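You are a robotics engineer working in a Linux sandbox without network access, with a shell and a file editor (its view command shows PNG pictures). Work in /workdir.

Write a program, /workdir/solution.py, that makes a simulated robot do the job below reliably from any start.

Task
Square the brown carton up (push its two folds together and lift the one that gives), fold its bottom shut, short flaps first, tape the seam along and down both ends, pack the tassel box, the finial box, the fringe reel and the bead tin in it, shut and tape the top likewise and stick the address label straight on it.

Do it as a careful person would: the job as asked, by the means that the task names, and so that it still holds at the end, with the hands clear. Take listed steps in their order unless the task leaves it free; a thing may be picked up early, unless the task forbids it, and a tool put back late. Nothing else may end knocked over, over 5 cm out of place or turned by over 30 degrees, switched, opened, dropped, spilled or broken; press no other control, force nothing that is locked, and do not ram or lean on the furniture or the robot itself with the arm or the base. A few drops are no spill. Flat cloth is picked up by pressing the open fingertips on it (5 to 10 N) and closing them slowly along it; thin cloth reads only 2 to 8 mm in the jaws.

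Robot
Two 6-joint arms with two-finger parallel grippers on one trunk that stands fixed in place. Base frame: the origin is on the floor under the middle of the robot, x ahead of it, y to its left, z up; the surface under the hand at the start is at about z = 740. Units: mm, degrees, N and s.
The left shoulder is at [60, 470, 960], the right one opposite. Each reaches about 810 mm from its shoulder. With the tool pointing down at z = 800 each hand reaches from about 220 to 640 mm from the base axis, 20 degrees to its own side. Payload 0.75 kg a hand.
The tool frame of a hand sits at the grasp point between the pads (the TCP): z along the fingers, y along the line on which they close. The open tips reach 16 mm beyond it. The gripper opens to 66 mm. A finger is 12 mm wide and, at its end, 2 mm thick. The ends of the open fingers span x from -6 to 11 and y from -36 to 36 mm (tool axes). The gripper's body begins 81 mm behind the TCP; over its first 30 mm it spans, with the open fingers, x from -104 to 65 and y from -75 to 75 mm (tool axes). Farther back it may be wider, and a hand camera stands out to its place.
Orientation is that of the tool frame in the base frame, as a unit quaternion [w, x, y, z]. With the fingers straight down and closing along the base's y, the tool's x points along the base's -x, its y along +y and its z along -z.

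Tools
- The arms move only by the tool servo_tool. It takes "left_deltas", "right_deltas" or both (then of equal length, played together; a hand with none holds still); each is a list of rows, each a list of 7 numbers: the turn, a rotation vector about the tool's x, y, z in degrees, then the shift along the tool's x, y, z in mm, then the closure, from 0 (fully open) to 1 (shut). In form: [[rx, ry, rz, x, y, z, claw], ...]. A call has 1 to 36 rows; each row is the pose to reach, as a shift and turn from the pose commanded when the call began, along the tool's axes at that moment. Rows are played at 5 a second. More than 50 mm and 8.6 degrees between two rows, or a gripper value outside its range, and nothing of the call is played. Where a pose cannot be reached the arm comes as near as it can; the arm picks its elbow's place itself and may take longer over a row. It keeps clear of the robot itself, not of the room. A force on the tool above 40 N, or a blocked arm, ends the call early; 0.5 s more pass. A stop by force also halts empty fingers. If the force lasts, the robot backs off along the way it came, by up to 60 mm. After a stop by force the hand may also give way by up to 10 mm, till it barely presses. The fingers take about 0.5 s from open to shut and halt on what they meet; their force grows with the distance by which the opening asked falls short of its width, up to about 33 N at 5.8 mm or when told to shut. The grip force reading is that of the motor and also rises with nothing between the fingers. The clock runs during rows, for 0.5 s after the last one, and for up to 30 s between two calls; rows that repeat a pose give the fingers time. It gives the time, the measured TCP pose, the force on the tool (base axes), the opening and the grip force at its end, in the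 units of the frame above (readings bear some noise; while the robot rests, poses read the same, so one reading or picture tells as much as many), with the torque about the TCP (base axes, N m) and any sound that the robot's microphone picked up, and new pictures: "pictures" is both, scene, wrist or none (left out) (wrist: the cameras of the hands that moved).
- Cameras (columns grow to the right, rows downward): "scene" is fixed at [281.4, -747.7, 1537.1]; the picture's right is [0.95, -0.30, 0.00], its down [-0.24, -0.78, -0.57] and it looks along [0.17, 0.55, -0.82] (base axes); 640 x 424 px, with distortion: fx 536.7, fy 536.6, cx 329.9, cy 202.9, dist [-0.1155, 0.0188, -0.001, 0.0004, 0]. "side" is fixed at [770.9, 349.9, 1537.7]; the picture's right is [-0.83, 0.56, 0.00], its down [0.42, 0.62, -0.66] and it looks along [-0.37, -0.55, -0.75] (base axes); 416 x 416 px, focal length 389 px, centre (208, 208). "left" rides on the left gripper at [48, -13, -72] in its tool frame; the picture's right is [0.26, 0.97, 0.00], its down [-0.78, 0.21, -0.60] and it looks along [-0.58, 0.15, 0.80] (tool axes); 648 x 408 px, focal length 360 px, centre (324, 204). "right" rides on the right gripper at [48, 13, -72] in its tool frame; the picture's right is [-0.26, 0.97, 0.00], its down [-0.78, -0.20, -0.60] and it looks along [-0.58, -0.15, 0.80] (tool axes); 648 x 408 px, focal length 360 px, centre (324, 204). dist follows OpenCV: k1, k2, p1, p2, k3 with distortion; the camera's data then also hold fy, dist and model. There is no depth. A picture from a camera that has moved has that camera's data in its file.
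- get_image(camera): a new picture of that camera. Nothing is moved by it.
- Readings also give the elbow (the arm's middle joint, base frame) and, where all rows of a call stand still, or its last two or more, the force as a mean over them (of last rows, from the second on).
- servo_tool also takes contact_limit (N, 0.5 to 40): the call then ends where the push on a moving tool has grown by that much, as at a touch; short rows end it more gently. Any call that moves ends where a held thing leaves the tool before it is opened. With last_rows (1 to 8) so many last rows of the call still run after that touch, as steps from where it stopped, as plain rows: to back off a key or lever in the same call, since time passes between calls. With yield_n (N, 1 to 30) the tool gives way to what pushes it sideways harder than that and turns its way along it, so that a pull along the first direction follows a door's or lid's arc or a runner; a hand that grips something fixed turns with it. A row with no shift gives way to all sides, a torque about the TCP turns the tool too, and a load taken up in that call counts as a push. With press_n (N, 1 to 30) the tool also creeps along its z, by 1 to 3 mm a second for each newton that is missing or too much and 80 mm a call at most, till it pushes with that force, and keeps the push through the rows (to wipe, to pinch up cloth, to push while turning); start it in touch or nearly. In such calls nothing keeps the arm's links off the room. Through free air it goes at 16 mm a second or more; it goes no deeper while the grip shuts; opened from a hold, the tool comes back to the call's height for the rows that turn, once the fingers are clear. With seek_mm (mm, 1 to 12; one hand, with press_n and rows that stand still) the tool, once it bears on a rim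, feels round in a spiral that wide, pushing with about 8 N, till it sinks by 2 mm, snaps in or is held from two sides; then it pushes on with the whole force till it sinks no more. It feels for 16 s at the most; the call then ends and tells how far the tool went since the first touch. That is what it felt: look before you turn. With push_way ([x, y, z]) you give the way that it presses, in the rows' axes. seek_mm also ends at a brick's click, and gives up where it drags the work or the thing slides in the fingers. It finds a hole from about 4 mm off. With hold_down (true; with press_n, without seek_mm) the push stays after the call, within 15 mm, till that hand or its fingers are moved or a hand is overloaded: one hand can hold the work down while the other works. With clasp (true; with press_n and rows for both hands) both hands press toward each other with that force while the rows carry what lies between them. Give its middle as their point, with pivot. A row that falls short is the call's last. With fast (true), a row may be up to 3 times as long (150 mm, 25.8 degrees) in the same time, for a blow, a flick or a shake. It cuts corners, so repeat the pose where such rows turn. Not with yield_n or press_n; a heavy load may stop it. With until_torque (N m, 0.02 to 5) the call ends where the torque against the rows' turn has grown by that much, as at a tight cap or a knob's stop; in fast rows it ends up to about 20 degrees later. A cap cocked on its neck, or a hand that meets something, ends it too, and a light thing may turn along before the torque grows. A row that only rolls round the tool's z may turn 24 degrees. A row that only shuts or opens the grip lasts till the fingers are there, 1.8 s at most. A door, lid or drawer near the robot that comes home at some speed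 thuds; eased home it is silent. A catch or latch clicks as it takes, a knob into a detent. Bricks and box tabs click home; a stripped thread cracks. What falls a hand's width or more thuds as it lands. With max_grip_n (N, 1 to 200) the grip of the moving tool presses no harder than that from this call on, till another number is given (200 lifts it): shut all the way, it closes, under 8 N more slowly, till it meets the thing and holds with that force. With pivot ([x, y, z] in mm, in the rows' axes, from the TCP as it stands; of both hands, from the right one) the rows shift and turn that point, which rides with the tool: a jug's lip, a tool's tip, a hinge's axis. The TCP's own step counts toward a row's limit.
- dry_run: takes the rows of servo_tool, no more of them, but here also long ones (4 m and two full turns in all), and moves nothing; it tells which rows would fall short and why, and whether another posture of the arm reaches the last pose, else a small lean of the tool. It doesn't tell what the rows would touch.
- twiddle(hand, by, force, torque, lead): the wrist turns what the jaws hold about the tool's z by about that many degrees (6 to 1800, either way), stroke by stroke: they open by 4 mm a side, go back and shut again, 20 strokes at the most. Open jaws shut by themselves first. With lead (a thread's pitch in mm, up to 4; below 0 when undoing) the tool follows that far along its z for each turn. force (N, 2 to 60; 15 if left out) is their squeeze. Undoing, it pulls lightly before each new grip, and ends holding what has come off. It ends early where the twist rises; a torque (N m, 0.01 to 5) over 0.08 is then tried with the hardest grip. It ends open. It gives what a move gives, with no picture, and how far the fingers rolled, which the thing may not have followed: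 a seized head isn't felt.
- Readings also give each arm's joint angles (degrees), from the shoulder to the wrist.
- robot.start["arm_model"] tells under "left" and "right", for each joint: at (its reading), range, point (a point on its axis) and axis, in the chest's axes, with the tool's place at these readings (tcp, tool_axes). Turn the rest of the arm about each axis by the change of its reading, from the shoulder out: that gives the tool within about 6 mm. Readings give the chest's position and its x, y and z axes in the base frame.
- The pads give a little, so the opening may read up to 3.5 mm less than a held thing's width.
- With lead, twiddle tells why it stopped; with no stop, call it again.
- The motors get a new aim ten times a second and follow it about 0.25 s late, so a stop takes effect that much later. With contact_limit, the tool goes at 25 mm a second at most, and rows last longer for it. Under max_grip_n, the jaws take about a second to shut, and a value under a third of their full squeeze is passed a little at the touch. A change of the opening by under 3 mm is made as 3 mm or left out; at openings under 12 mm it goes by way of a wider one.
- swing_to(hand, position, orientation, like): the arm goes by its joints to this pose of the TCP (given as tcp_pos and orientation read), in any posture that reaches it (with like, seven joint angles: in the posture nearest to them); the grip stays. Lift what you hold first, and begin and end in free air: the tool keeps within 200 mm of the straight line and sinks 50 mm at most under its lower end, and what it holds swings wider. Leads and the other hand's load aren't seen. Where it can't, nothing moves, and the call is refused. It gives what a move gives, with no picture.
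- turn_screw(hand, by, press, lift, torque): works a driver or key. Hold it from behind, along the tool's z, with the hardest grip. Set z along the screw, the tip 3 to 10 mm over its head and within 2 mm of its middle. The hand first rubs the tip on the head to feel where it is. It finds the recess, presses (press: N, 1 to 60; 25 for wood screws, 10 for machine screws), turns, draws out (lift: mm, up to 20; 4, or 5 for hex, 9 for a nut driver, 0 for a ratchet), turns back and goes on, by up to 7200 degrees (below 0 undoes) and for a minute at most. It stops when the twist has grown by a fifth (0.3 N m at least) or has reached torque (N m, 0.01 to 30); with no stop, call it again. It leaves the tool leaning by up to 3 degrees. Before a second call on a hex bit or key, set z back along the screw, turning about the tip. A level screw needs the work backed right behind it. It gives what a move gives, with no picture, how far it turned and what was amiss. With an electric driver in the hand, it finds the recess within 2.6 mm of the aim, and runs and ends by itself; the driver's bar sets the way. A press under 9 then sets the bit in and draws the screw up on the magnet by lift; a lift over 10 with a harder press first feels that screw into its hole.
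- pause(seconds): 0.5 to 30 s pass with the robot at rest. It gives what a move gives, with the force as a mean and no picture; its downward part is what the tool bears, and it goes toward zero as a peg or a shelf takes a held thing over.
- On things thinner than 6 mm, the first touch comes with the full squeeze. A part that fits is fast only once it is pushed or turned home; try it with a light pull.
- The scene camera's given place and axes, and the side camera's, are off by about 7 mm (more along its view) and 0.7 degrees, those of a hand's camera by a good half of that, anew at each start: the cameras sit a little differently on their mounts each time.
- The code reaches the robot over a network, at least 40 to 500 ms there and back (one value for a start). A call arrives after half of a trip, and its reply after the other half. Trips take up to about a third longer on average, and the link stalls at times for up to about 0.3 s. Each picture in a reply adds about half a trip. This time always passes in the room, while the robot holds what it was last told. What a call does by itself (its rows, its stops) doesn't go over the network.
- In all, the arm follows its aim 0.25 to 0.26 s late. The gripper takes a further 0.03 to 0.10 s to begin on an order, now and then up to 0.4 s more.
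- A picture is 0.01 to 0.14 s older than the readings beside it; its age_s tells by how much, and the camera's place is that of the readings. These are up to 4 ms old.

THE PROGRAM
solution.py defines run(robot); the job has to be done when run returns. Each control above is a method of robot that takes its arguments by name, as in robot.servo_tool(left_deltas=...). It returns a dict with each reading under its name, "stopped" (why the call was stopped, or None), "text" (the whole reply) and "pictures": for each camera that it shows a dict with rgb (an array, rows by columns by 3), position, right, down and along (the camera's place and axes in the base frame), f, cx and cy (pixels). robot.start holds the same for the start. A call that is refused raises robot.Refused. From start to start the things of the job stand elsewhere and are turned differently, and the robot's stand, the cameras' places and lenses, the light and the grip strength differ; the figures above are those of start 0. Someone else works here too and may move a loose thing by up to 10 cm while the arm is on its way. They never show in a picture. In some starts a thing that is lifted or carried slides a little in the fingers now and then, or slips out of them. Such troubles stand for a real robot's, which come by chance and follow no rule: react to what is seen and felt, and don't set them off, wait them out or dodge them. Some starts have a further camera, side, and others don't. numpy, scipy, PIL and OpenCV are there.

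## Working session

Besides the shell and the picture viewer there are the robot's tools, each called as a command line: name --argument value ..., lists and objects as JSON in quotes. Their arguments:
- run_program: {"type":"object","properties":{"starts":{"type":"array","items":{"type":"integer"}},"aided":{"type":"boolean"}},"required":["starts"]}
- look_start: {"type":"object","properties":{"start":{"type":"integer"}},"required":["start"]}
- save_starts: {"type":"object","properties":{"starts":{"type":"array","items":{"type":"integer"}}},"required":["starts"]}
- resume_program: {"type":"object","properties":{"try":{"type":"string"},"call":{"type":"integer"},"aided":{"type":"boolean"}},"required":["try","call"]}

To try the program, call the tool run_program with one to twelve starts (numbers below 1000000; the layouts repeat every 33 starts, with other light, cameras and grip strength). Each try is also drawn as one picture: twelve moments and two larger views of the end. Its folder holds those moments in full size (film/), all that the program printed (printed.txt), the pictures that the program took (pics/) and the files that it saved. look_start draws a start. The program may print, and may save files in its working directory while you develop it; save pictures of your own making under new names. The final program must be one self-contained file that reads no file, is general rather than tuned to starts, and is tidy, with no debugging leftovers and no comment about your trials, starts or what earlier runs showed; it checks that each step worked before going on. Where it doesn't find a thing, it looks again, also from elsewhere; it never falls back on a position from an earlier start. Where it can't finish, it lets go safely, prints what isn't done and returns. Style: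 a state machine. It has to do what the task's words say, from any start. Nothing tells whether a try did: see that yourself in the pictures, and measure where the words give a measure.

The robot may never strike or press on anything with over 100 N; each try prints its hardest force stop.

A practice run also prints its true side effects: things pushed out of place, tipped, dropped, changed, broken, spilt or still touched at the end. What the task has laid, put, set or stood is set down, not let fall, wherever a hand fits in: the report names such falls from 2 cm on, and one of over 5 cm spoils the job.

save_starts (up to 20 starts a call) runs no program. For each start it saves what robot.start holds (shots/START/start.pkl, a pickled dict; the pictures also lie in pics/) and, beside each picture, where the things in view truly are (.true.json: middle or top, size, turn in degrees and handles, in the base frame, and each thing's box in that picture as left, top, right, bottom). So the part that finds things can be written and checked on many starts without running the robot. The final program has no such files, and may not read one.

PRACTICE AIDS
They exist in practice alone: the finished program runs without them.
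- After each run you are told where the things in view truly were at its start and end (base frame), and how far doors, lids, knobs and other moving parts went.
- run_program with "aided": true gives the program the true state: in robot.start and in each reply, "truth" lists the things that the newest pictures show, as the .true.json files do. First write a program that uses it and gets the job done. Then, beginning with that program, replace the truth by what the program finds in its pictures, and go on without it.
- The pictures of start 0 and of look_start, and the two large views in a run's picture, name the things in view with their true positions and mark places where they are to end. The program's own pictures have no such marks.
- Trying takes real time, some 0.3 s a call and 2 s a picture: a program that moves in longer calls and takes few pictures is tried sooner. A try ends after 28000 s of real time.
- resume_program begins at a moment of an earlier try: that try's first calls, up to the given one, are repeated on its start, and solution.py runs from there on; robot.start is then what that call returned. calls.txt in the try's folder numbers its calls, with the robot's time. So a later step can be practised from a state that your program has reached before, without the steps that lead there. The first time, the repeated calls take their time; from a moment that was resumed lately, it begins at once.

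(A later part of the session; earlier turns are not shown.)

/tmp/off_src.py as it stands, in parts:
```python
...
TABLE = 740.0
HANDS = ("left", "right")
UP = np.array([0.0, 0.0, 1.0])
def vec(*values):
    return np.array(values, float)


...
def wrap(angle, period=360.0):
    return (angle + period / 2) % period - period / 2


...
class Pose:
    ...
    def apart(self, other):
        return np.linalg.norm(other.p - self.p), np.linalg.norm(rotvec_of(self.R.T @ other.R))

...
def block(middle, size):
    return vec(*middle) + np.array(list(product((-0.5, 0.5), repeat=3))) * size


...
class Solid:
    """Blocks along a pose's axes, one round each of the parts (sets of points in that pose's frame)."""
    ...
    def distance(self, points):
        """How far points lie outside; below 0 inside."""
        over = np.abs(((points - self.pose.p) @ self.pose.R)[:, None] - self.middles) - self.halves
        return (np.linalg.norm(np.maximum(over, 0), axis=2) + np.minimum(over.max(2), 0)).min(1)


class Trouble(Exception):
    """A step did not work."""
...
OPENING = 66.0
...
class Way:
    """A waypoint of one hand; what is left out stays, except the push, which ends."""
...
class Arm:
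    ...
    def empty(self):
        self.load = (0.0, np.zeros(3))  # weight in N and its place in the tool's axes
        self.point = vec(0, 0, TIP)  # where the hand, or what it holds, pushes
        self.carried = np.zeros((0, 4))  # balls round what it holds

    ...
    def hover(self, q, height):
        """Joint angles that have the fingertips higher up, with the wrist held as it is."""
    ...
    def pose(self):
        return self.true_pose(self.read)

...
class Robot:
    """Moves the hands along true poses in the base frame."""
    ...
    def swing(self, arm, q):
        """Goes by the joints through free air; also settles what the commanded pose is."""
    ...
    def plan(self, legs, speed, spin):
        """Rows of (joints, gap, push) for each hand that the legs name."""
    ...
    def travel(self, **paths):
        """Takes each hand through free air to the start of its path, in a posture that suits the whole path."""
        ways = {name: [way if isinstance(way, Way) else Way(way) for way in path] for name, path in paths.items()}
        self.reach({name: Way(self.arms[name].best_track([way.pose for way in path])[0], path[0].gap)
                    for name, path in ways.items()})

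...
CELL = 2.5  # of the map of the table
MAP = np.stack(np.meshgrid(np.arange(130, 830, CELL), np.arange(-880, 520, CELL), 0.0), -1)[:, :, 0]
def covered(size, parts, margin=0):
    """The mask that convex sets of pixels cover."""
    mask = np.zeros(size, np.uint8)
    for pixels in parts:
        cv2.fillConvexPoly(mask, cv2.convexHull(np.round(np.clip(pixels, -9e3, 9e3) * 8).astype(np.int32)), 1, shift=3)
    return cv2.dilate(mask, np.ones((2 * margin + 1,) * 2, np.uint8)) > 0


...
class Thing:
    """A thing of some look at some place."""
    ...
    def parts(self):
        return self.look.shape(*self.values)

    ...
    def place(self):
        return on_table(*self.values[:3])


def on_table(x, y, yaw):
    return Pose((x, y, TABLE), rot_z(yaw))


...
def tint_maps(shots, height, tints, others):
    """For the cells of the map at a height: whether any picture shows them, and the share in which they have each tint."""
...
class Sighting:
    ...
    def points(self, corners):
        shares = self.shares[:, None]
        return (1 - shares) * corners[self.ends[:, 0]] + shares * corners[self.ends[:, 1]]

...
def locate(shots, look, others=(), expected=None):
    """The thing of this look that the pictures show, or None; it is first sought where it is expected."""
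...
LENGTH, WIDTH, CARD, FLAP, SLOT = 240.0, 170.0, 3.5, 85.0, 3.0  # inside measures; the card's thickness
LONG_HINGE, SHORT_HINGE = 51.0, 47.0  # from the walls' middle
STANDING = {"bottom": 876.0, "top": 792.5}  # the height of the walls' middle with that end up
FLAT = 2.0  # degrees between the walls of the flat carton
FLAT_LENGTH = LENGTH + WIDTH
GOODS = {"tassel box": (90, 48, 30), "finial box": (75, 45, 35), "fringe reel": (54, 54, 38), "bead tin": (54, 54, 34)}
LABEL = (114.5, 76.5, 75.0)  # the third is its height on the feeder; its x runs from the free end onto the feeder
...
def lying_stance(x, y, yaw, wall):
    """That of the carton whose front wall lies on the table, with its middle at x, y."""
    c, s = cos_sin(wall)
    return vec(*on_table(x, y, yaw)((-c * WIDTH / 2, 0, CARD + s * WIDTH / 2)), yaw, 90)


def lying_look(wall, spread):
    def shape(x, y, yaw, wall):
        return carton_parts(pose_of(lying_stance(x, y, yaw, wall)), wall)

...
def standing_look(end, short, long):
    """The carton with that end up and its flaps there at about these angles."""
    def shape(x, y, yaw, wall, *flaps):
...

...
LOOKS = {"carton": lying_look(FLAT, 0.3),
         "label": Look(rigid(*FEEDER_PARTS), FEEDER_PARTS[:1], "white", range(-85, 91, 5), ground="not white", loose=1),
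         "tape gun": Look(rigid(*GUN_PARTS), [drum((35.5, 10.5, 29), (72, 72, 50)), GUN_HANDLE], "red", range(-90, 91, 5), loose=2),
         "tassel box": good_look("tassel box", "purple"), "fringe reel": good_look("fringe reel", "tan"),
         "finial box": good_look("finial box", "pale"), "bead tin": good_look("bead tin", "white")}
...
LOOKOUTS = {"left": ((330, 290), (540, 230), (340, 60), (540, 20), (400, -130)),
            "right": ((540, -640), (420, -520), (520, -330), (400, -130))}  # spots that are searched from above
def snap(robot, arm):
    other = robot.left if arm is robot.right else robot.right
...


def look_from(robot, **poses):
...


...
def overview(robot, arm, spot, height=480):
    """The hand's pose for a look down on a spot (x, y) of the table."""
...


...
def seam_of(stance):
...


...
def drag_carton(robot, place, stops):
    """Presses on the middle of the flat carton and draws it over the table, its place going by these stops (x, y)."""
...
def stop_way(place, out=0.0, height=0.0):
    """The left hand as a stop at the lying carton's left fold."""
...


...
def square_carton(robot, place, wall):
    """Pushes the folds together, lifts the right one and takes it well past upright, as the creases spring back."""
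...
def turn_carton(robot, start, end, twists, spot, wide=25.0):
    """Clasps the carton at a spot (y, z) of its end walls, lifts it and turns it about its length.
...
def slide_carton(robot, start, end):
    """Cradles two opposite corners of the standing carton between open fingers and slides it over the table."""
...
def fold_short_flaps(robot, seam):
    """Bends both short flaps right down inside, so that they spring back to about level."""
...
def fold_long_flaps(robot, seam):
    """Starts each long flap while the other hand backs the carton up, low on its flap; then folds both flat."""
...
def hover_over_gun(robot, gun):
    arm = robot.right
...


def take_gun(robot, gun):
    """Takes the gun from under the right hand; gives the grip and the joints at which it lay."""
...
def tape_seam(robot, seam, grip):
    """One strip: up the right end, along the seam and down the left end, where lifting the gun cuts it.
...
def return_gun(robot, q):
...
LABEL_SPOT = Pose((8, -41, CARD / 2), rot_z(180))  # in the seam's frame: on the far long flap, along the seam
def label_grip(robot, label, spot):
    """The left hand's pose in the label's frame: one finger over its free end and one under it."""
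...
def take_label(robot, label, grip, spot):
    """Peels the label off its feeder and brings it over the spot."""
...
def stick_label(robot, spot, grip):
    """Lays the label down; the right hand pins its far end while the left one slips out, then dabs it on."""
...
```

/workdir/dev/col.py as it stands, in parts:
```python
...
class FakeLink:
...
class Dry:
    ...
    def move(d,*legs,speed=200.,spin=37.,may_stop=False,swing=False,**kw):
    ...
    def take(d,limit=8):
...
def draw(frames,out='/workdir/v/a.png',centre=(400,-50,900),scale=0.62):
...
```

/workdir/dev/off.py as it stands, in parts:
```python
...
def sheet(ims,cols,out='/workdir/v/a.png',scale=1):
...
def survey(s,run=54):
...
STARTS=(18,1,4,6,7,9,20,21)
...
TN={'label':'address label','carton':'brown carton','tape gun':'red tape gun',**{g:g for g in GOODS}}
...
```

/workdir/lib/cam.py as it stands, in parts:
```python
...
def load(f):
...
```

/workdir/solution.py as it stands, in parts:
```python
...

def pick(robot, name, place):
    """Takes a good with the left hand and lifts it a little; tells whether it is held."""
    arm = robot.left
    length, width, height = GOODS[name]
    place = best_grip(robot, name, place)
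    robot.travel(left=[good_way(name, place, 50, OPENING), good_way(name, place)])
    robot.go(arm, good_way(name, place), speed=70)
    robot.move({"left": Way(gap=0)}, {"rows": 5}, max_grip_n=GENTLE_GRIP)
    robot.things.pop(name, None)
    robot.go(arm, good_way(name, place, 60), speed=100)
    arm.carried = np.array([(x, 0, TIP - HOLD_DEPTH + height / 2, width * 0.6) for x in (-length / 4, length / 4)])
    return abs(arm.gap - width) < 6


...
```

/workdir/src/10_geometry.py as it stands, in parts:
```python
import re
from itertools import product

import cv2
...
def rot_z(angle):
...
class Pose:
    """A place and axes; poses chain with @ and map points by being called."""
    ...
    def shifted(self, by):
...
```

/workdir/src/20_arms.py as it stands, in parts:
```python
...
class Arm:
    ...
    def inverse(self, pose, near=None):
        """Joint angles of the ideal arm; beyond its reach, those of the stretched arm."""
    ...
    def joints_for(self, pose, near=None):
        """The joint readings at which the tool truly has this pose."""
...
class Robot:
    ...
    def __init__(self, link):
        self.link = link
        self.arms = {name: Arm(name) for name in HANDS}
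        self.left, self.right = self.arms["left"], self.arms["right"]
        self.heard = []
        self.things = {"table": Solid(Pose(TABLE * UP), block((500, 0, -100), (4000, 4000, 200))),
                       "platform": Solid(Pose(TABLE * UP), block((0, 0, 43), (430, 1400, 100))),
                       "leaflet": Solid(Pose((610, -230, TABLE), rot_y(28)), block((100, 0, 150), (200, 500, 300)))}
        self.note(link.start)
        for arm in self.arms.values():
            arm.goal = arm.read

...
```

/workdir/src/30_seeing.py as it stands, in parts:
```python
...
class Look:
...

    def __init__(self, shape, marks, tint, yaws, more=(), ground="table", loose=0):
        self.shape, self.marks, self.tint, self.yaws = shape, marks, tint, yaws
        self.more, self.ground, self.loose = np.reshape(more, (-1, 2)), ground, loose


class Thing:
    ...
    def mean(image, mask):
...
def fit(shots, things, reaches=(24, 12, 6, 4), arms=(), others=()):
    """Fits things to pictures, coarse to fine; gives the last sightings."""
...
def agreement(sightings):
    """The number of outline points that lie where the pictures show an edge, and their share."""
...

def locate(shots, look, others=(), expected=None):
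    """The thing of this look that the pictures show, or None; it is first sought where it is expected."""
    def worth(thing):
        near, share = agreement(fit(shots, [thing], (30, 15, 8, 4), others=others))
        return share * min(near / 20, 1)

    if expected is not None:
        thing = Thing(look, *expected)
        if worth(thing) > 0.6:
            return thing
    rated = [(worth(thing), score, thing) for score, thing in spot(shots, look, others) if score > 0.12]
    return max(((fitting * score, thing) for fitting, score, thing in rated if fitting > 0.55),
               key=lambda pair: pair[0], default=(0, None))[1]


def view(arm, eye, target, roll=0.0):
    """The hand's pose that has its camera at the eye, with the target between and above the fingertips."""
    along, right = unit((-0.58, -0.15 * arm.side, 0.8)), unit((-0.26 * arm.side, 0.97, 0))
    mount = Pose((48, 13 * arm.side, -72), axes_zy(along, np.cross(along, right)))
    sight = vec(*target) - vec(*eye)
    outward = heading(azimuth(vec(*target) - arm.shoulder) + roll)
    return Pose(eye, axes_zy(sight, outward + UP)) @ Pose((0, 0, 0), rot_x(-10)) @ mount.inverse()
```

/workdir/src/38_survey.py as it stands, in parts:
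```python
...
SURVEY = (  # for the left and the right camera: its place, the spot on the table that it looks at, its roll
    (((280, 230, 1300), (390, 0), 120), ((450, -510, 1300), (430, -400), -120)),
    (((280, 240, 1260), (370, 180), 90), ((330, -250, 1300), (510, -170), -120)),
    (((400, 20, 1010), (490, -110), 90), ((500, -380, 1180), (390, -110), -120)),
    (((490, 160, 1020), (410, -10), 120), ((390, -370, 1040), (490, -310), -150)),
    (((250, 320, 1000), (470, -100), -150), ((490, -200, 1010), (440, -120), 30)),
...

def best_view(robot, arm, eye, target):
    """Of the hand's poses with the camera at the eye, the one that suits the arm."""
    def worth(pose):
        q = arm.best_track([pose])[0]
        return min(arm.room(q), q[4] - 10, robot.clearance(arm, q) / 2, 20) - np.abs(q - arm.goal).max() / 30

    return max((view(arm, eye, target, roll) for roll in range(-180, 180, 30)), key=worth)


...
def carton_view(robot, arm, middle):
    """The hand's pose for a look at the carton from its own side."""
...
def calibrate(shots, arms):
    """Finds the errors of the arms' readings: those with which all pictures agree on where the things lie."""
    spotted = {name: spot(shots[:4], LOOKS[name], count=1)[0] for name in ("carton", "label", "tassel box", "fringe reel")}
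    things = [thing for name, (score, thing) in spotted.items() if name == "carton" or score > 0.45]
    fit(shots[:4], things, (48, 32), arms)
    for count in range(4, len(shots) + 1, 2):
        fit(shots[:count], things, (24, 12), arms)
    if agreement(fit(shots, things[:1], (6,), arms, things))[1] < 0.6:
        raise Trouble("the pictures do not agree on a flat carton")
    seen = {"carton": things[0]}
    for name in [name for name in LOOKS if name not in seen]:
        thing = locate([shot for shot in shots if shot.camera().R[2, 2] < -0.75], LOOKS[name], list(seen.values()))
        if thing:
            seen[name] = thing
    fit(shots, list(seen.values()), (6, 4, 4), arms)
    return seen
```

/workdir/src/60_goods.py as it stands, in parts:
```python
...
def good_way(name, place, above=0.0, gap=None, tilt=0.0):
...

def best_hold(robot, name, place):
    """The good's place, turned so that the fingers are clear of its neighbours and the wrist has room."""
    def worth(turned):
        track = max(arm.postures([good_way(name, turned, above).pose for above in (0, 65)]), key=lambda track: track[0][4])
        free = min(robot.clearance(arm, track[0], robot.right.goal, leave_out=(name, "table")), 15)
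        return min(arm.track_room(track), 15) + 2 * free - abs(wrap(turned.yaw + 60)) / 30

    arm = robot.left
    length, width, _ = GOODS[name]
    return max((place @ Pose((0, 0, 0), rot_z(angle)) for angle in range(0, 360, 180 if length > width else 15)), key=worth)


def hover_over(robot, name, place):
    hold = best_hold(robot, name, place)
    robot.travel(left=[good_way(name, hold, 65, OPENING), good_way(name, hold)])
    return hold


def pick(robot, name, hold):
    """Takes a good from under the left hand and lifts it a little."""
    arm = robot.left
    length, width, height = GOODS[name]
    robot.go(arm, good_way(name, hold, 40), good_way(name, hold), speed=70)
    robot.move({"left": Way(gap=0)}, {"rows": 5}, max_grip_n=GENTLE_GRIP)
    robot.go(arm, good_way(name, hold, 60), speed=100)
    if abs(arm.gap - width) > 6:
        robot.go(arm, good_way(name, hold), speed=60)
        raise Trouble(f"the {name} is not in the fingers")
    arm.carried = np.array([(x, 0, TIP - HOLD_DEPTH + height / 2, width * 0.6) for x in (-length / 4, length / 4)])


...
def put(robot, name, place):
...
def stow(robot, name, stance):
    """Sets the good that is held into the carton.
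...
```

```bash
cd /workdir && sed -i 's/block((0, 0, 43), (430, 1400, 100))/block((0, 0, 43), (372, 1400, 100))/' src/20_arms.py && cat > src/39_scene.py <<'E'
class Scene:
    """The things as they were last seen; the robot keeps clear of them."""

    def __init__(self, robot):
        self.robot, self.things = robot, {}

    def __getitem__(self, name):
        return self.things[name]

    def note(self, name, thing):
        self.things[name] = thing
        self.robot.things[name] = Solid(thing.place, *map(thing.place.inverse(), thing.parts()))

    def forget(self, name):
        self.things.pop(name, None)
        self.robot.things.pop(name, None)

    def others(self, name):
        return [thing for other, thing in self.things.items() if other != name]

    def see(self, name, shots, looks=None):
        """Seeks a thing in these pictures, first where it should be; tells whether it is there."""
        expected = self[name].values[:3] if name in self.things else None
        thing = locate(shots, looks or [LOOKS[name]], self.others(name), expected)
        if thing:
            self.note(name, thing)
        return thing is not None

    def search(self, name, looks=None):
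        """Looks down on where a thing was last seen, then on one spot of the table after another."""
        hands = HANDS[::-1] if name == "tape gun" else HANDS
        spots = [(hand, spot) for hand in hands for spot in LOOKOUTS[hand]]
        if name in self.things:
            spots.insert(0, (hands[0], self[name].values[:2]))
        for hand, spot in spots:
            arm = self.robot.arms[hand]
            if len(arm.carried) == 0 and self.see(name, look_from(self.robot, **{hand: overview(self.robot, arm, spot)}), looks):
                return
        raise Trouble(f"the {name} is nowhere to be seen")

    def approach(self, name, arm, go_near):
        """Brings a hand near a thing and looks again, till it is where the hand went; gives its place before and after."""
        for _ in range(5):
            before = self[name].place
            go_near(before)
            if not self.see(name, [snap(self.robot, arm)]):
                self.search(name)
            elif before.apart(self[name].place)[0] < 10 and abs(wrap(before.yaw - self[name].place.yaw, 180)) < 10:
                return self[name].place
        raise Trouble(f"the {name} does not keep still")
E
cat > src/80_places.py <<'E'
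# ---------------------------------------------------------------- where the work is done
# A place is x, y and yaw. A zone is a patch of the table in the frame of a place.

STANDING_PLACE = vec(368, -82, 105)  # near enough for the left hand to bend a short flap in
PACKING_PLACE = vec(362, -75, 112)  # near enough for it to reach the floor


def zone(x, y, length, width):
    return block((x, y, 0), (length, width, 0))


FOOT = zone(0, 0, LENGTH + 2 * CARD, WIDTH + 2 * CARD)
FLAT_FOOT = zone((LENGTH - FLAT_LENGTH) / 2, 0, FLAT_LENGTH, 2 * (LONG_HINGE + FLAP))
OPENING_ZONES = (FLAT_FOOT, zone(145, 0, 50, 272), zone(200, 10, 165, 80), zone(-315, 0, 50, 40))
TURNING_ZONES = (zone(0, 0, 247, 250), zone(0, 0, 520, 110))
CLOSING_ZONES = (FOOT, zone(195, -118, 110, 90), zone(-195, 118, 110, 90))
PACKING_ZONE = zone(0, 0, 247 + 110, 177 + 110)


def area(*outlines):
    """The cells of the map that lie within convex outlines."""
    return covered(MAP.shape[:2], [(points[:, :2] - MAP[0, 0, :2]) / CELL for points in outlines])


def zones_at(place, *zones):
    return [on_table(*place)(patch) for patch in zones]


def swept(patch, places):
    """The outlines that a zone sweeps on its way from place to place."""
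    return [np.vstack([on_table(*place)(patch) for place in np.linspace(a, b, 4)]) for a, b in zip(places, places[1:])]


def room_round(taken):
    """How far each cell lies from those that are taken; below 0 within them."""
    outside, inside = (cv2.distanceTransform(np.uint8(mask), cv2.DIST_L2, 5) for mask in (~taken, taken))
    return CELL * (outside - inside)


def table_in(shots, things):
    """The cells of the map that belong to the table's top."""
    _, share = tint_maps(shots, TABLE, ("table",), things)
    patches = cv2.morphologyEx(np.uint8(share > 0.6), cv2.MORPH_OPEN, np.ones((7, 7), np.uint8))
    _, labels = cv2.connectedComponents(patches)
    sizes = np.bincount(labels.ravel())
    return area(MAP[(labels > 0) & (sizes[labels] > sizes[1:].max() / 5)])


class Plan:
    """Places for the carton that keep it and the hands off the things that stay."""

    def __init__(self, scene):
        self.scene = scene
        edges = [scene.robot.things[name].distance(MAP.reshape(-1, 3) + (TABLE + 70) * UP) < 0 for name in ("platform", "leaflet")]
        standing = area(*scene["label"].parts(), *scene["tape gun"].parts())
        self.room = room_round(standing | np.any(edges, axis=0).reshape(standing.shape))
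        self.closing = self.choose((392, -160, 131), (380, 392, 404), range(-180, -134, 5), CLOSING_ZONES)
        self.turning = self.choose((388, -150, 100), (368, 378, 388, 400), range(-240, -109, 10), TURNING_ZONES)
        self.opening = scene["carton"].values[:3].copy()
        self.drag = []

    def clearance(self, outlines):
        return self.room[area(*outlines)].min()

    def choose(self, wish, xs, ys, zones):
        return max((vec(x, y, wish[2]) for x, y in product(xs, ys)),
                   key=lambda place: min(self.clearance(zones_at(place, *zones)), 20) - np.linalg.norm(place - wish) / 12)

    def choose_opening(self):
        """Where the flat carton is squared up, and the stops on its way there."""
        def worth(place):
            reach = left.room(left.joints_for(stop_way(on_table(*place)).pose))
            return min(self.clearance(zones_at(place, *OPENING_ZONES)), 3 * (reach - 14), 440 - place[0], place[1] + 260, -40 - place[1], 20)

        left, now = self.scene.robot.left, self.scene["carton"].values[:3].copy()
        best = max((vec(x, y, now[2]) for x, y in product(range(370, 421, 10), range(-250, -49, 10))),
                   key=lambda place: worth(place) - np.linalg.norm(place - now) / 100)
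        self.opening, self.drag = now, []
        if worth(now) < worth(best) - 12:
            corners = (best, vec(best[0], *now[1:]), vec(now[0], *best[1:]))
            corner = max(corners, key=lambda corner: min(self.clearance(swept(FLAT_FOOT, (now, corner, best))), 10))
            self.opening, self.drag = best, [corner[:2], best[:2]]

    def claimed(self):
        """The cells that the carton and the hands on it will need."""
        return area(*swept(FLAT_FOOT, (self.scene["carton"].values[:3], *(vec(*stop, self.opening[2]) for stop in self.drag))),
                    *zones_at(self.opening, *OPENING_ZONES), *zones_at(self.turning, *TURNING_ZONES[1:]),
                    *swept(FOOT, (self.opening, STANDING_PLACE, self.closing, self.turning, PACKING_PLACE, self.closing)),
                    *zones_at(PACKING_PLACE, PACKING_ZONE))

    def in_the_way(self):
        """The goods that lie where the work will be, from left to right."""
        claimed = self.claimed()
        names = [name for name in GOODS if name in self.scene.things and claimed[area(*self.scene[name].parts())].any()]
        return sorted(names, key=lambda name: -self.scene[name].values[1])

    def parking(self, name, table, near):
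        """A free place for a good within the left hand's reach, with room for the fingers on either side."""
        things = area(*(part for thing in self.scene.others(name) for part in thing.parts()))
        reach = np.linalg.norm(MAP[..., :2] - self.scene.robot.left.shoulder[:2], axis=2)
        room = np.min([room_round(self.claimed()) + 5, room_round(things) - 12, room_round(~table) - 5, self.room - 25], axis=0)
        length, width, _ = GOODS[name]
        options = []
        for yaw in range(-110, 0, 20):
            foot = covered((49, 49), [on_table(0, 0, yaw)(zone(0, 0, *size))[:, :2] / CELL + 24
                                      for size in ((0.9 * length, width), (20, width + 25))])
            worth = np.min([cv2.erode(np.float32(room), np.uint8(foot)), reach - 230, 560 - reach], axis=0)
            _, most, _, (column, row) = cv2.minMaxLoc(np.minimum(worth, 15) - np.linalg.norm(MAP[..., :2] - near, axis=2) / 60)
            options.append((most, vec(*MAP[row, column, :2], yaw)))
        return max(options, key=lambda option: option[0])[1]
E
cat > /tmp/v10.py <<'E'
exec(open('/workdir/dev/off.py').read())
REF=pickle.load(open('/workdir/dev/ref54.pkl','rb')); out={}; ims=[]
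for s in STARTS:
    arms,shots,T=survey(s)
    for h in HANDS: arms[h].errors=REF[s][0][h].copy()
    th=[Thing(LOOKS[n],*v[:3]) for n,v in REF[s][1].items()]
    t0=time.time(); m=table_in(shots,th); out[s]=m
    _,share=tint_maps(shots,TABLE,('table',),th)
    im=np.dstack([share*255,share*255,m*128]).astype(np.uint8); ims.append(np.ascontiguousarray(im.transpose(1,0,2)[::-1,::-1]))
    P=MAP[m]; print(s,time.time()-t0,P.min(0),P.max(0))
pickle.dump(out,open('/workdir/dev/tables.pkl','wb')); sheet(ims,2,scale=1)
E
python3 /tmp/v10.py
```

```text
18 0.5470011234283447 [ 235.  -852.5    0. ] [827.5 450.    0. ]
1 0.43644046783447266 [ 285. -835.    0.] [827.5 470.    0. ]
4 0.506817102432251 [ 235. -880.    0.] [827.5 350.    0. ]
6 0.4099874496459961 [ 287.5 -845.     0. ] [827.5 450.    0. ]
7 0.40197205543518066 [ 235. -880.    0.] [827.5 420.    0. ]
9 0.39132118225097656 [ 282.5 -880.     0. ] [827.5 302.5   0. ]
20 0.3936426639556885 [ 185.  -802.5    0. ] [827.5 515.    0. ]
21 0.417586088180542 [ 282.5 -800.     0. ] [827.5 517.5   0. ]
```

View /workdir/v/a.png

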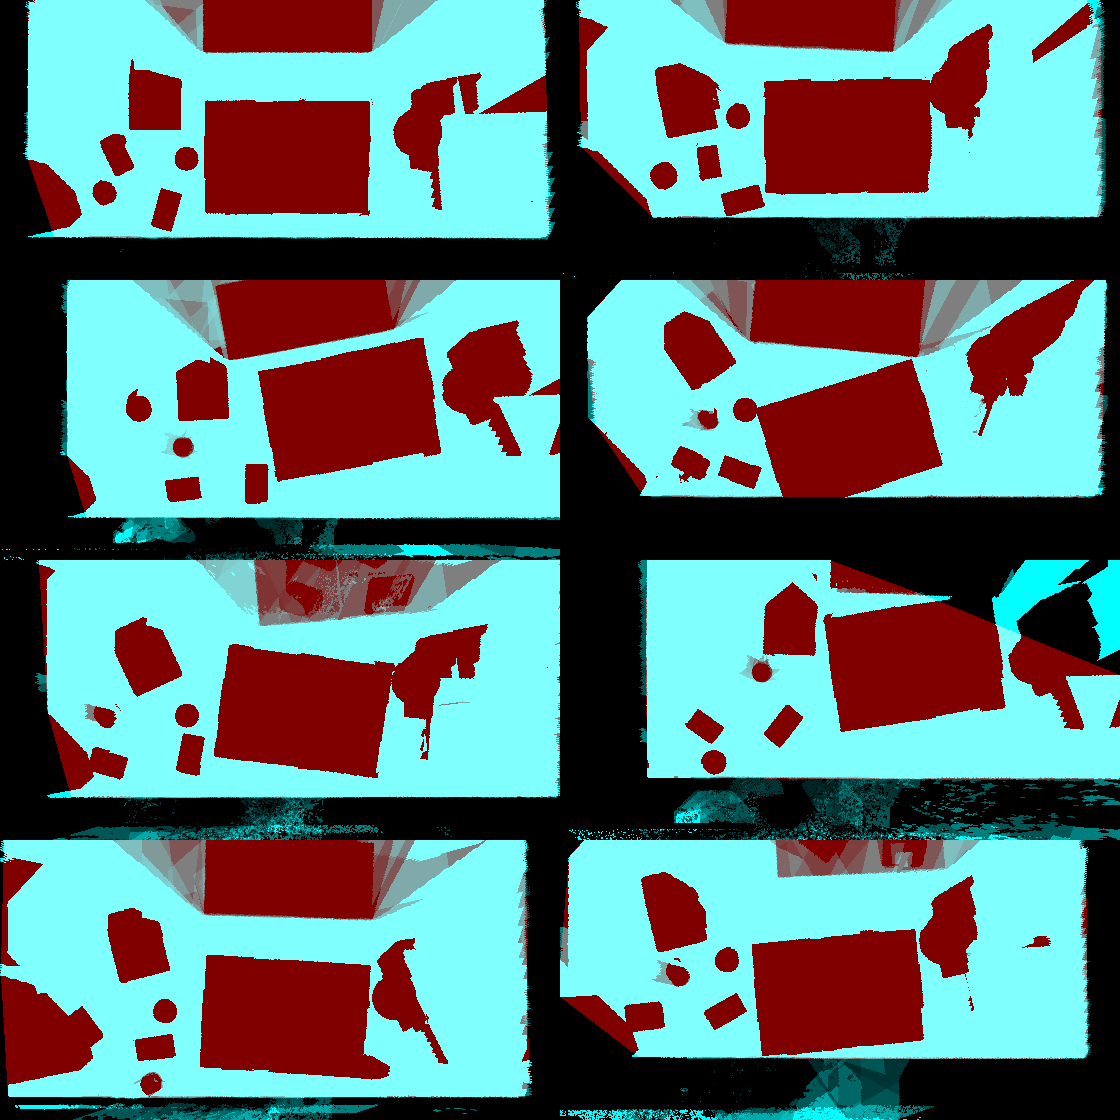

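```bash
cd /workdir && python3 - <<'E'
s=open('/workdir/src/30_seeing.py').read()
a=s.index('def locate'); b=s.index('def view')
s=s[:a]+'''def locate(shots, looks, others=(), expected=None):
    """The thing of one of these looks that the pictures show, or None; it is first sought where it is expected."""
    def worth(thing):
        near, share = agreement(fit(shots, [thing], (30, 15, 8, 4), others=others))
        return share * min(near / 20, 1)

    rated = []
    if expected is not None:
        for thing in (Thing(look, *expected) for look in looks):
            rated.append((worth(thing), thing))
            if rated[-1][0] > 0.8:
                break
    if not any(fitting > 0.6 for fitting, _ in rated):
        spotted = [(worth(thing), score, thing) for look in looks for score, thing in spot(shots, look, others) if score > 0.12]
        rated = [(fitting * score, thing) for fitting, score, thing in spotted if fitting > 0.55]
    return max(rated, key=lambda pair: pair[0], default=(0, None))[1]


'''+s[b:]
open('/workdir/src/30_seeing.py','w').write(s)
s=open('/workdir/src/38_survey.py').read()
s=s.replace("LOOKS[name], list(seen.values()))","[LOOKS[name]], list(seen.values()))")
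open('/workdir/src/38_survey.py','w').write(s)
s=open('/workdir/src/30_seeing.py').read()
s=s.replace('''    def __init__(self, shape, marks, tint, yaws, more=(), ground="table", loose=0):
        self.shape, self.marks, self.tint, self.yaws = shape, marks, tint, yaws
''','''    def __init__(self, shape, marks, tint, yaws, more=(), ground="table", loose=0, pose=None):
        self.shape, self.marks, self.tint, self.yaws, self.pose = shape, marks, tint, yaws, pose
''')
E
cat > src/85_job.py <<'E'
# ---------------------------------------------------------------- the job

SQUARED = 60.0  # degrees between the walls, from which the clasp does the rest
TRIES = 4


class Job:
    """A state machine. A state checks whether its step is done and names the next state; else it acts and comes again."""

    def __init__(self, link):
        self.robot = Robot(link)
        self.scene = Scene(self.robot)
        self.table = self.plan = self.gun_home = None
        self.end = "bottom"  # of the carton, which is being closed
        self.doubts = []  # the looks that the carton may have since it was handled
        self.held = None  # the good in the left hand
        self.packed = []
        self.tries = Counter()

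    def run(self):
        state = self.survey
        while state:
            try:
                state = state()
            except Trouble as why:
                print(f"{state.__name__}: {why}")
                self.recover()
            except GiveUp as why:
                print(f"Not done, from '{state.__name__}' on: {why}")
                break

    def attempt(self, step, most=TRIES):
        self.tries[step, self.end] += 1
        if self.tries[step, self.end] > most:
            raise GiveUp(f"cannot {step}")

    def recover(self):
        robot = self.robot
        for arm in robot.arms.values():
            if len(arm.carried) and arm.gap < 10:
                arm.empty()
        if not len(robot.left.carried):
            self.held = None
        robot.move({name: Way(arm.pose @ Pose((0, 0, -20))) for name, arm in robot.arms.items()}, speed=60, may_stop=True)
        robot.move({name: Way(arm.hover(arm.goal, min(980 - arm.pose.p[2], 120))) for name, arm in robot.arms.items()}, speed=100, may_stop=True)

    # The carton

    def carton(self, hands=HANDS):
        """The carton; it is looked at anew if it has been handled."""
        if self.doubts:
            robot, middle = self.robot, np.vstack(self.scene["carton"].parts()).mean(0)
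            shots = look_from(robot, **{name: carton_view(robot, robot.arms[name], middle) for name in hands})
            if not self.scene.see("carton", shots, self.doubts):
                self.scene.search("carton", self.doubts)
            self.doubts, self.shots = [], shots
        return self.scene["carton"]

    def expect(self, place, *looks):
        self.scene.note("carton", Thing(looks[0], *place[:3]))
        self.doubts = list(looks)

    def stance(self, place=None):
        x, y, yaw = self.carton().values[:3] if place is None else place
        return vec(x, y, STANDING[self.end], yaw, 180 * (self.end == "bottom"))

    def bring_to(self, place, within=(14, 14, 6)):
        """Slides the standing carton to a place."""
        while (np.abs(self.carton().values[:3] - place) > within).any():
            self.attempt("slide the carton", 8)
            look, start = self.carton().look, self.stance()
            self.doubts = [look]
            slide_carton(self.robot, start, self.stance(place))
            self.expect(place, look)

    # The goods

    def fetch(self, name):
        if self.held is None:
            place = self.scene.approach(name, self.robot.left, lambda place: hover_over(self.robot, name, place))
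            pick(self.robot, name, place)
            self.held = name

    # The states

    def survey(self):
        self.attempt("make out the things on the table", 2)
        robot, scene = self.robot, self.scene
        for arm in robot.arms.values():
            robot.swing(arm, arm.read)
        shots = look_round(robot)
        for name, thing in calibrate(shots, list(robot.arms.values())).items():
            scene.note(name, thing)
        for name in LOOKS:
            if name not in scene.things:
                scene.search(name)
        self.table = table_in(shots, scene.things.values())
        return self.make_room

    def make_room(self):
        """Sets aside the goods that are in the way, and draws the flat carton to where both hands can open it."""
        carton = self.carton()
        self.plan = plan = Plan(self.scene)
        plan.choose_opening()
        for name in [self.held] if self.held else plan.in_the_way():
            self.attempt(f"set the {name} aside")
            self.fetch(name)
            place = plan.parking(name, self.table, self.scene[name].values[:2])
            self.scene.forget(name)
            put(self.robot, name, on_table(*place))
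            self.held = None
            self.scene.note(name, Thing(LOOKS[name], *place))
            return self.make_room
        if plan.drag and self.tries["drag the carton", self.end] < TRIES:
            self.attempt("drag the carton")
            self.doubts = [carton.look]
            drag_carton(self.robot, carton.place, plan.drag)
            self.expect(plan.opening, lying_look(FLAT, 1))
            return self.make_room
        return self.square_up

    def square_up(self):
        carton = self.carton()
        if carton.values[3] > SQUARED:
            return self.stand_up
        self.attempt("square the carton up")
        self.doubts = looks = [lying_look(wall, 10) for wall in (74, 40, 8)]
        square_carton(self.robot, carton.place, carton.values[3])
        self.expect(carton.values, *looks)
        return self.square_up

    def stand_up(self):
        carton = self.carton()
        if len(carton.values) > 4:
            return self.fold_short
        self.attempt("stand the carton on its top")
        self.doubts = looks = [standing_look("bottom", 0, 0), lying_look(74, 10)]
        wall = carton.values[3]
        turn_carton(self.robot, lying_stance(*carton.values), self.stance(STANDING_PLACE), (0, 180), (20, -15),
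                    25 + 55 / np.tan(np.radians(wall)))
        self.expect(STANDING_PLACE, *looks)
        return self.stand_up

    def fold_short(self):
        self.attempt("fold the short flaps")
        self.bring_to(STANDING_PLACE if self.end == "bottom" else PACKING_PLACE, (25, 25, 12))
        place, seam = self.carton().values, seam_of(self.stance())
        self.doubts = [standing_look(self.end, 0, 0)]
        fold_short_flaps(self.robot, seam)
        self.expect(place, standing_look(self.end, 86, 0))
        return self.fold_long

    def fold_long(self):
        self.attempt("fold the long flaps")
        self.bring_to(self.plan.closing)
        place, seam = self.carton().values, seam_of(self.stance())
        self.doubts = [standing_look(self.end, 88, long) for long in (45, 0, 88)]
        fold_long_flaps(self.robot, seam)
        self.expect(place, standing_look(self.end, 90, 90))
        return self.tape

    def tape(self):
        """The left hand holds the long flaps down till the tape does."""
        robot, scene = self.robot, self.scene
        self.attempt("tape the seam")
        self.carton(["right"])
        seam, gun = seam_of(self.stance()), scene.approach("tape gun", robot.right, lambda place: hover_over_gun(robot, place))
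        grip, self.gun_home = take_gun(robot, gun)
        thing = scene["tape gun"]
        scene.forget("tape gun")
        self.doubts = [standing_look(self.end, 90, long) for long in (90, 45)]
        self.unbroken = tape_seam(robot, seam, grip)
        return_gun(robot, self.gun_home)
        scene.note("tape gun", thing)
        return self.check_tape

    def check_tape(self):
        carton = self.carton()
        if min(carton.values[[4, 6]]) < 78:
            return self.fold_long
        return self.turn_over if self.end == "bottom" else self.label

    def turn_over(self):
        self.attempt("turn the carton over")
        self.bring_to(self.plan.turning, (20, 20, 6))
        start = self.stance()
        self.end = "top"
        self.doubts = looks = [standing_look("top", 0, 0)]
        turn_carton(self.robot, start, self.stance(self.plan.turning), range(-30, 31, 10), (0, 25))
        self.expect(self.plan.turning, *looks)
        return self.pack

    def pack(self):
        for name in GOODS:
            if name not in self.packed:
                self.attempt(f"pack the {name}")
                self.bring_to(PACKING_PLACE, (15, 15, 8))
                stance = self.stance()
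                self.fetch(name)
                self.scene.forget(name)
                self.doubts = [self.carton().look]
                stow(self.robot, name, stance)
                self.held = None
                self.packed.append(name)
                return self.pack
        return self.fold_short

    def label(self):
        robot, scene = self.robot, self.scene
        self.attempt("stick the label on", 2)
        spot = seam_of(self.stance()) @ LABEL_SPOT
        label = scene.approach("label", robot.left, lambda place: robot.travel(left=[Way(overview(robot, robot.left, place.p, 290), OPENING)]))
        label = label.shifted(LABEL[2] * UP)
        grip = label_grip(robot, label, spot)
        take_label(robot, label, grip, spot)
        stick_label(robot, spot, grip)
        self.doubts = [self.carton().look]
        self.carton()
        return None


def run(robot):
    Job(robot).run()
E
python3 - <<'E'
s=open('/workdir/src/10_geometry.py').read()
s=s.replace("import re\nfrom itertools","import re\nfrom collections import Counter\nfrom itertools")
s=s.rstrip()+'''


class GiveUp(Exception):
    """A step has not worked after several tries."""
'''
open('/workdir/src/10_geometry.py','w').write(s)
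s=open('/workdir/src/38_survey.py').read()
s=s.replace('''def best_view(''','''def look_round(robot):
    """Pictures from many postures, taken well over whatever stands on the table."""
    robot.things["unseen"] = Solid(Pose(TABLE * UP), block((500, 0, 40), (800, 1800, 90)))
    shots = []
    for pair in SURVEY:
        shots += look_from(robot, **{name: view(robot.arms[name], eye, (*target, TABLE), roll)
                                     for name, (eye, target, roll) in zip(HANDS, pair)})
    del robot.things["unseen"]
    return shots


def best_view(''')
open('/workdir/src/38_survey.py','w').write(s)
s=open('/workdir/src/60_goods.py').read()
s=s.replace('''    robot.travel(left=[good_way(name, hold, 65, OPENING), good_way(name, hold)])
    return hold
''','''    robot.travel(left=[good_way(name, hold, 65, OPENING), good_way(name, hold)])
''')
s=s.replace('''def pick(robot, name, hold):
    """Takes a good from under the left hand and lifts it a little."""
    arm = robot.left
    length, width, height = GOODS[name]
''','''def pick(robot, name, place):
    """Takes a good from under the left hand and lifts it a little."""
    arm = robot.left
    length, width, height = GOODS[name]
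    hold = min(holds(name, place), key=lambda hold: good_way(name, hold).pose.apart(arm.aimed)[1])
''')
s=s.replace('''def best_hold(robot, name, place):
    """The good's place, turned so that the fingers are clear of its neighbours and the wrist has room."""
''','''def holds(name, place):
    """A good's place, turned in each way in which the hand can take it."""
    length, width, _ = GOODS[name]
    return [place @ Pose((0, 0, 0), rot_z(angle)) for angle in range(0, 360, 180 if length > width else 15)]


def best_hold(robot, name, place):
    """The hold in which the fingers are clear of the neighbours and the wrist has room."""
''')
s=s.replace('''    length, width, _ = GOODS[name]
    return max((place @ Pose((0, 0, 0), rot_z(angle)) for angle in range(0, 360, 180 if length > width else 15)), key=worth)''','''    return max(holds(name, place), key=worth)''')
open('/workdir/src/60_goods.py','w').write(s)
E
cat > dry.py <<'E'
# dry.py [starts..] : the whole job offline, kinematic, with the truth for vision; prints the least clearances of each step
import sys
exec(open('/workdir/dev/off.py').read()); exec(open('/workdir/dev/col.py').read())
from truth import things
TABLES=pickle.load(open('/workdir/dev/tables.pkl','rb'))
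def layout(s):
    T=things(s)
    for f in sorted(glob.glob(f'/workdir/runs/*_start{s}/survey.pkl'))[-1:]: T={**T,**pickle.load(open(f,'rb'))[1]}
    for f in sorted(glob.glob(f'/workdir/runs/*_start{s}/truth0.pkl'))[-1:]: T={**T,**pickle.load(open(f,'rb'))}
    L={n:vec(*T[t]['centre'][:2],wrap(T[t]['yaw']+{'carton':180,'label':90}.get(n,0))) for n,t in TN.items() if t in T}
    L.setdefault('carton',vec(L['label'][0]-100,L['label'][1]-250,90))
    L.setdefault('tape gun',vec(*on_table(*L['carton'])((-400,-30,0))[:2],5))
    return L
LIMIT=8; VERBOSE='-v' in sys.argv
def dry(s):
    g=globals(); L=layout(s); job=Job(FakeLink(s)); r=job.robot; d=Dry(r); g['D']=d; out=[]
    g['snap']=lambda *a:None
    g['calibrate']=lambda *a:{n:Thing(LOOKS[n],*v) for n,v in L.items()}
    def table(*a):
        if s in TABLES: return TABLES[s]
        P=np.array(list(L.values())); x=max(185,min(290,P[1:,0].min()-45)); return (MAP[...,0]>x)&(MAP[...,1]<max(P[:,1].max()+130,300))
    g['table_in']=table
    job.scene.see=lambda name,shots,looks=None:True
    def watch(fn,skip=(),grip=None):
        f=ORIG.setdefault(fn,g[fn])
        def w(*a,**k):
            old=d.skip; d.skip=set(skip)|{x for x in a[1:2] if isinstance(x,str)}
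            if fn=='pick': d.grip=GOODS[a[1]][1]
            if fn=='take_gun': d.grip=22
            f0=len(d.frames)
            try: res=f(*a,**k)
            finally:
                t=d.take(LIMIT); d.skip=old
                if t or VERBOSE: out.append(f'{fn}{[x[:4] for x in a[1:2] if isinstance(x,str)] or ""}@{f0}-{len(d.frames)} {t}')
            if fn=='take_gun': d.gun=res[0]
            if fn in('put','stow','return_gun'): d.grip=None
            if fn=='put': parks.append((a[1][:4],*a[2].p[:2].round().astype(int).tolist()))
            if fn=='drag_carton': parks.append(('drag',*np.round(a[2]).astype(int).tolist()))
            return res
        g[fn]=w
    parks=[]
    for fn in ('look_from','hover_over','pick','put','hover_over_gun','return_gun'): watch(fn)
    for fn in ('drag_carton','square_carton','turn_carton','slide_carton','fold_short_flaps','fold_long_flaps','tape_seam','stow','stick_label'): watch(fn,['carton'])
    watch('take_gun',['tape gun']); watch('take_label',['label'])
    job.recover=lambda:(_ for _ in ()).throw(SystemExit)
    t0=time.time()
    try: job.run()
    except SystemExit: pass
    p=job.plan
    print(f'#{s} {d.rows/5:.0f}s {d.calls}c cpu{time.time()-t0:.0f} open',p.opening.round(),'E',p.closing[:2],'turn',p.turning[:2],parks)
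    for o in out: print('     ',o)
    sys.stdout.flush(); return job,d
ORIG={}
if __name__=='__main__':
    A=sys.argv[1:]; idx=[int(a[1:]) for a in A if a[0]=='@']
    for s in [int(a) for a in A if a.isdigit()]: job,d=dry(s)
    if idx: draw([d.frames[i] for i in idx])
E
time python3 dry.py 18 4
```

```text
#18 646s 220c cpu17 open [ 420. -120.   90.] E [ 392. -160.] turn [ 388. -150.] [('tass', 300, 148), ('frin', 540, 255), ('drag', [420, -120], [420, -120])]
      square_carton@29-36 l.d405/label:-1 r.finger/tape gun:8
      take_gun@67-70 r.d405/table:6
      return_gun@84-89 r.d405/table:6
      turn_carton@97-101 l.cam/tassel box:-6 r.d405/tape gun:1 l.d405/tassel box:4 rooml:7
      slide_carton@104-108 l.cam/label:1
      take_gun@178-181 r.d405/table:6
      return_gun@195-200 r.d405/table:6
make_room: the left arm cannot reach [292. -62. 819.]
#4 54s 25c cpu2 open [ 370. -230.  101.] E [ 392. -160.] turn [ 368. -210.] [('fini', 290, 138), ('bead', 382, 165)]
      hover_over['fini']@9-10 l/r:3
      pick['fini']@10-13 l/r:6
real	0m19.317s
user	0m20.220s
sys	0m0.124s
```

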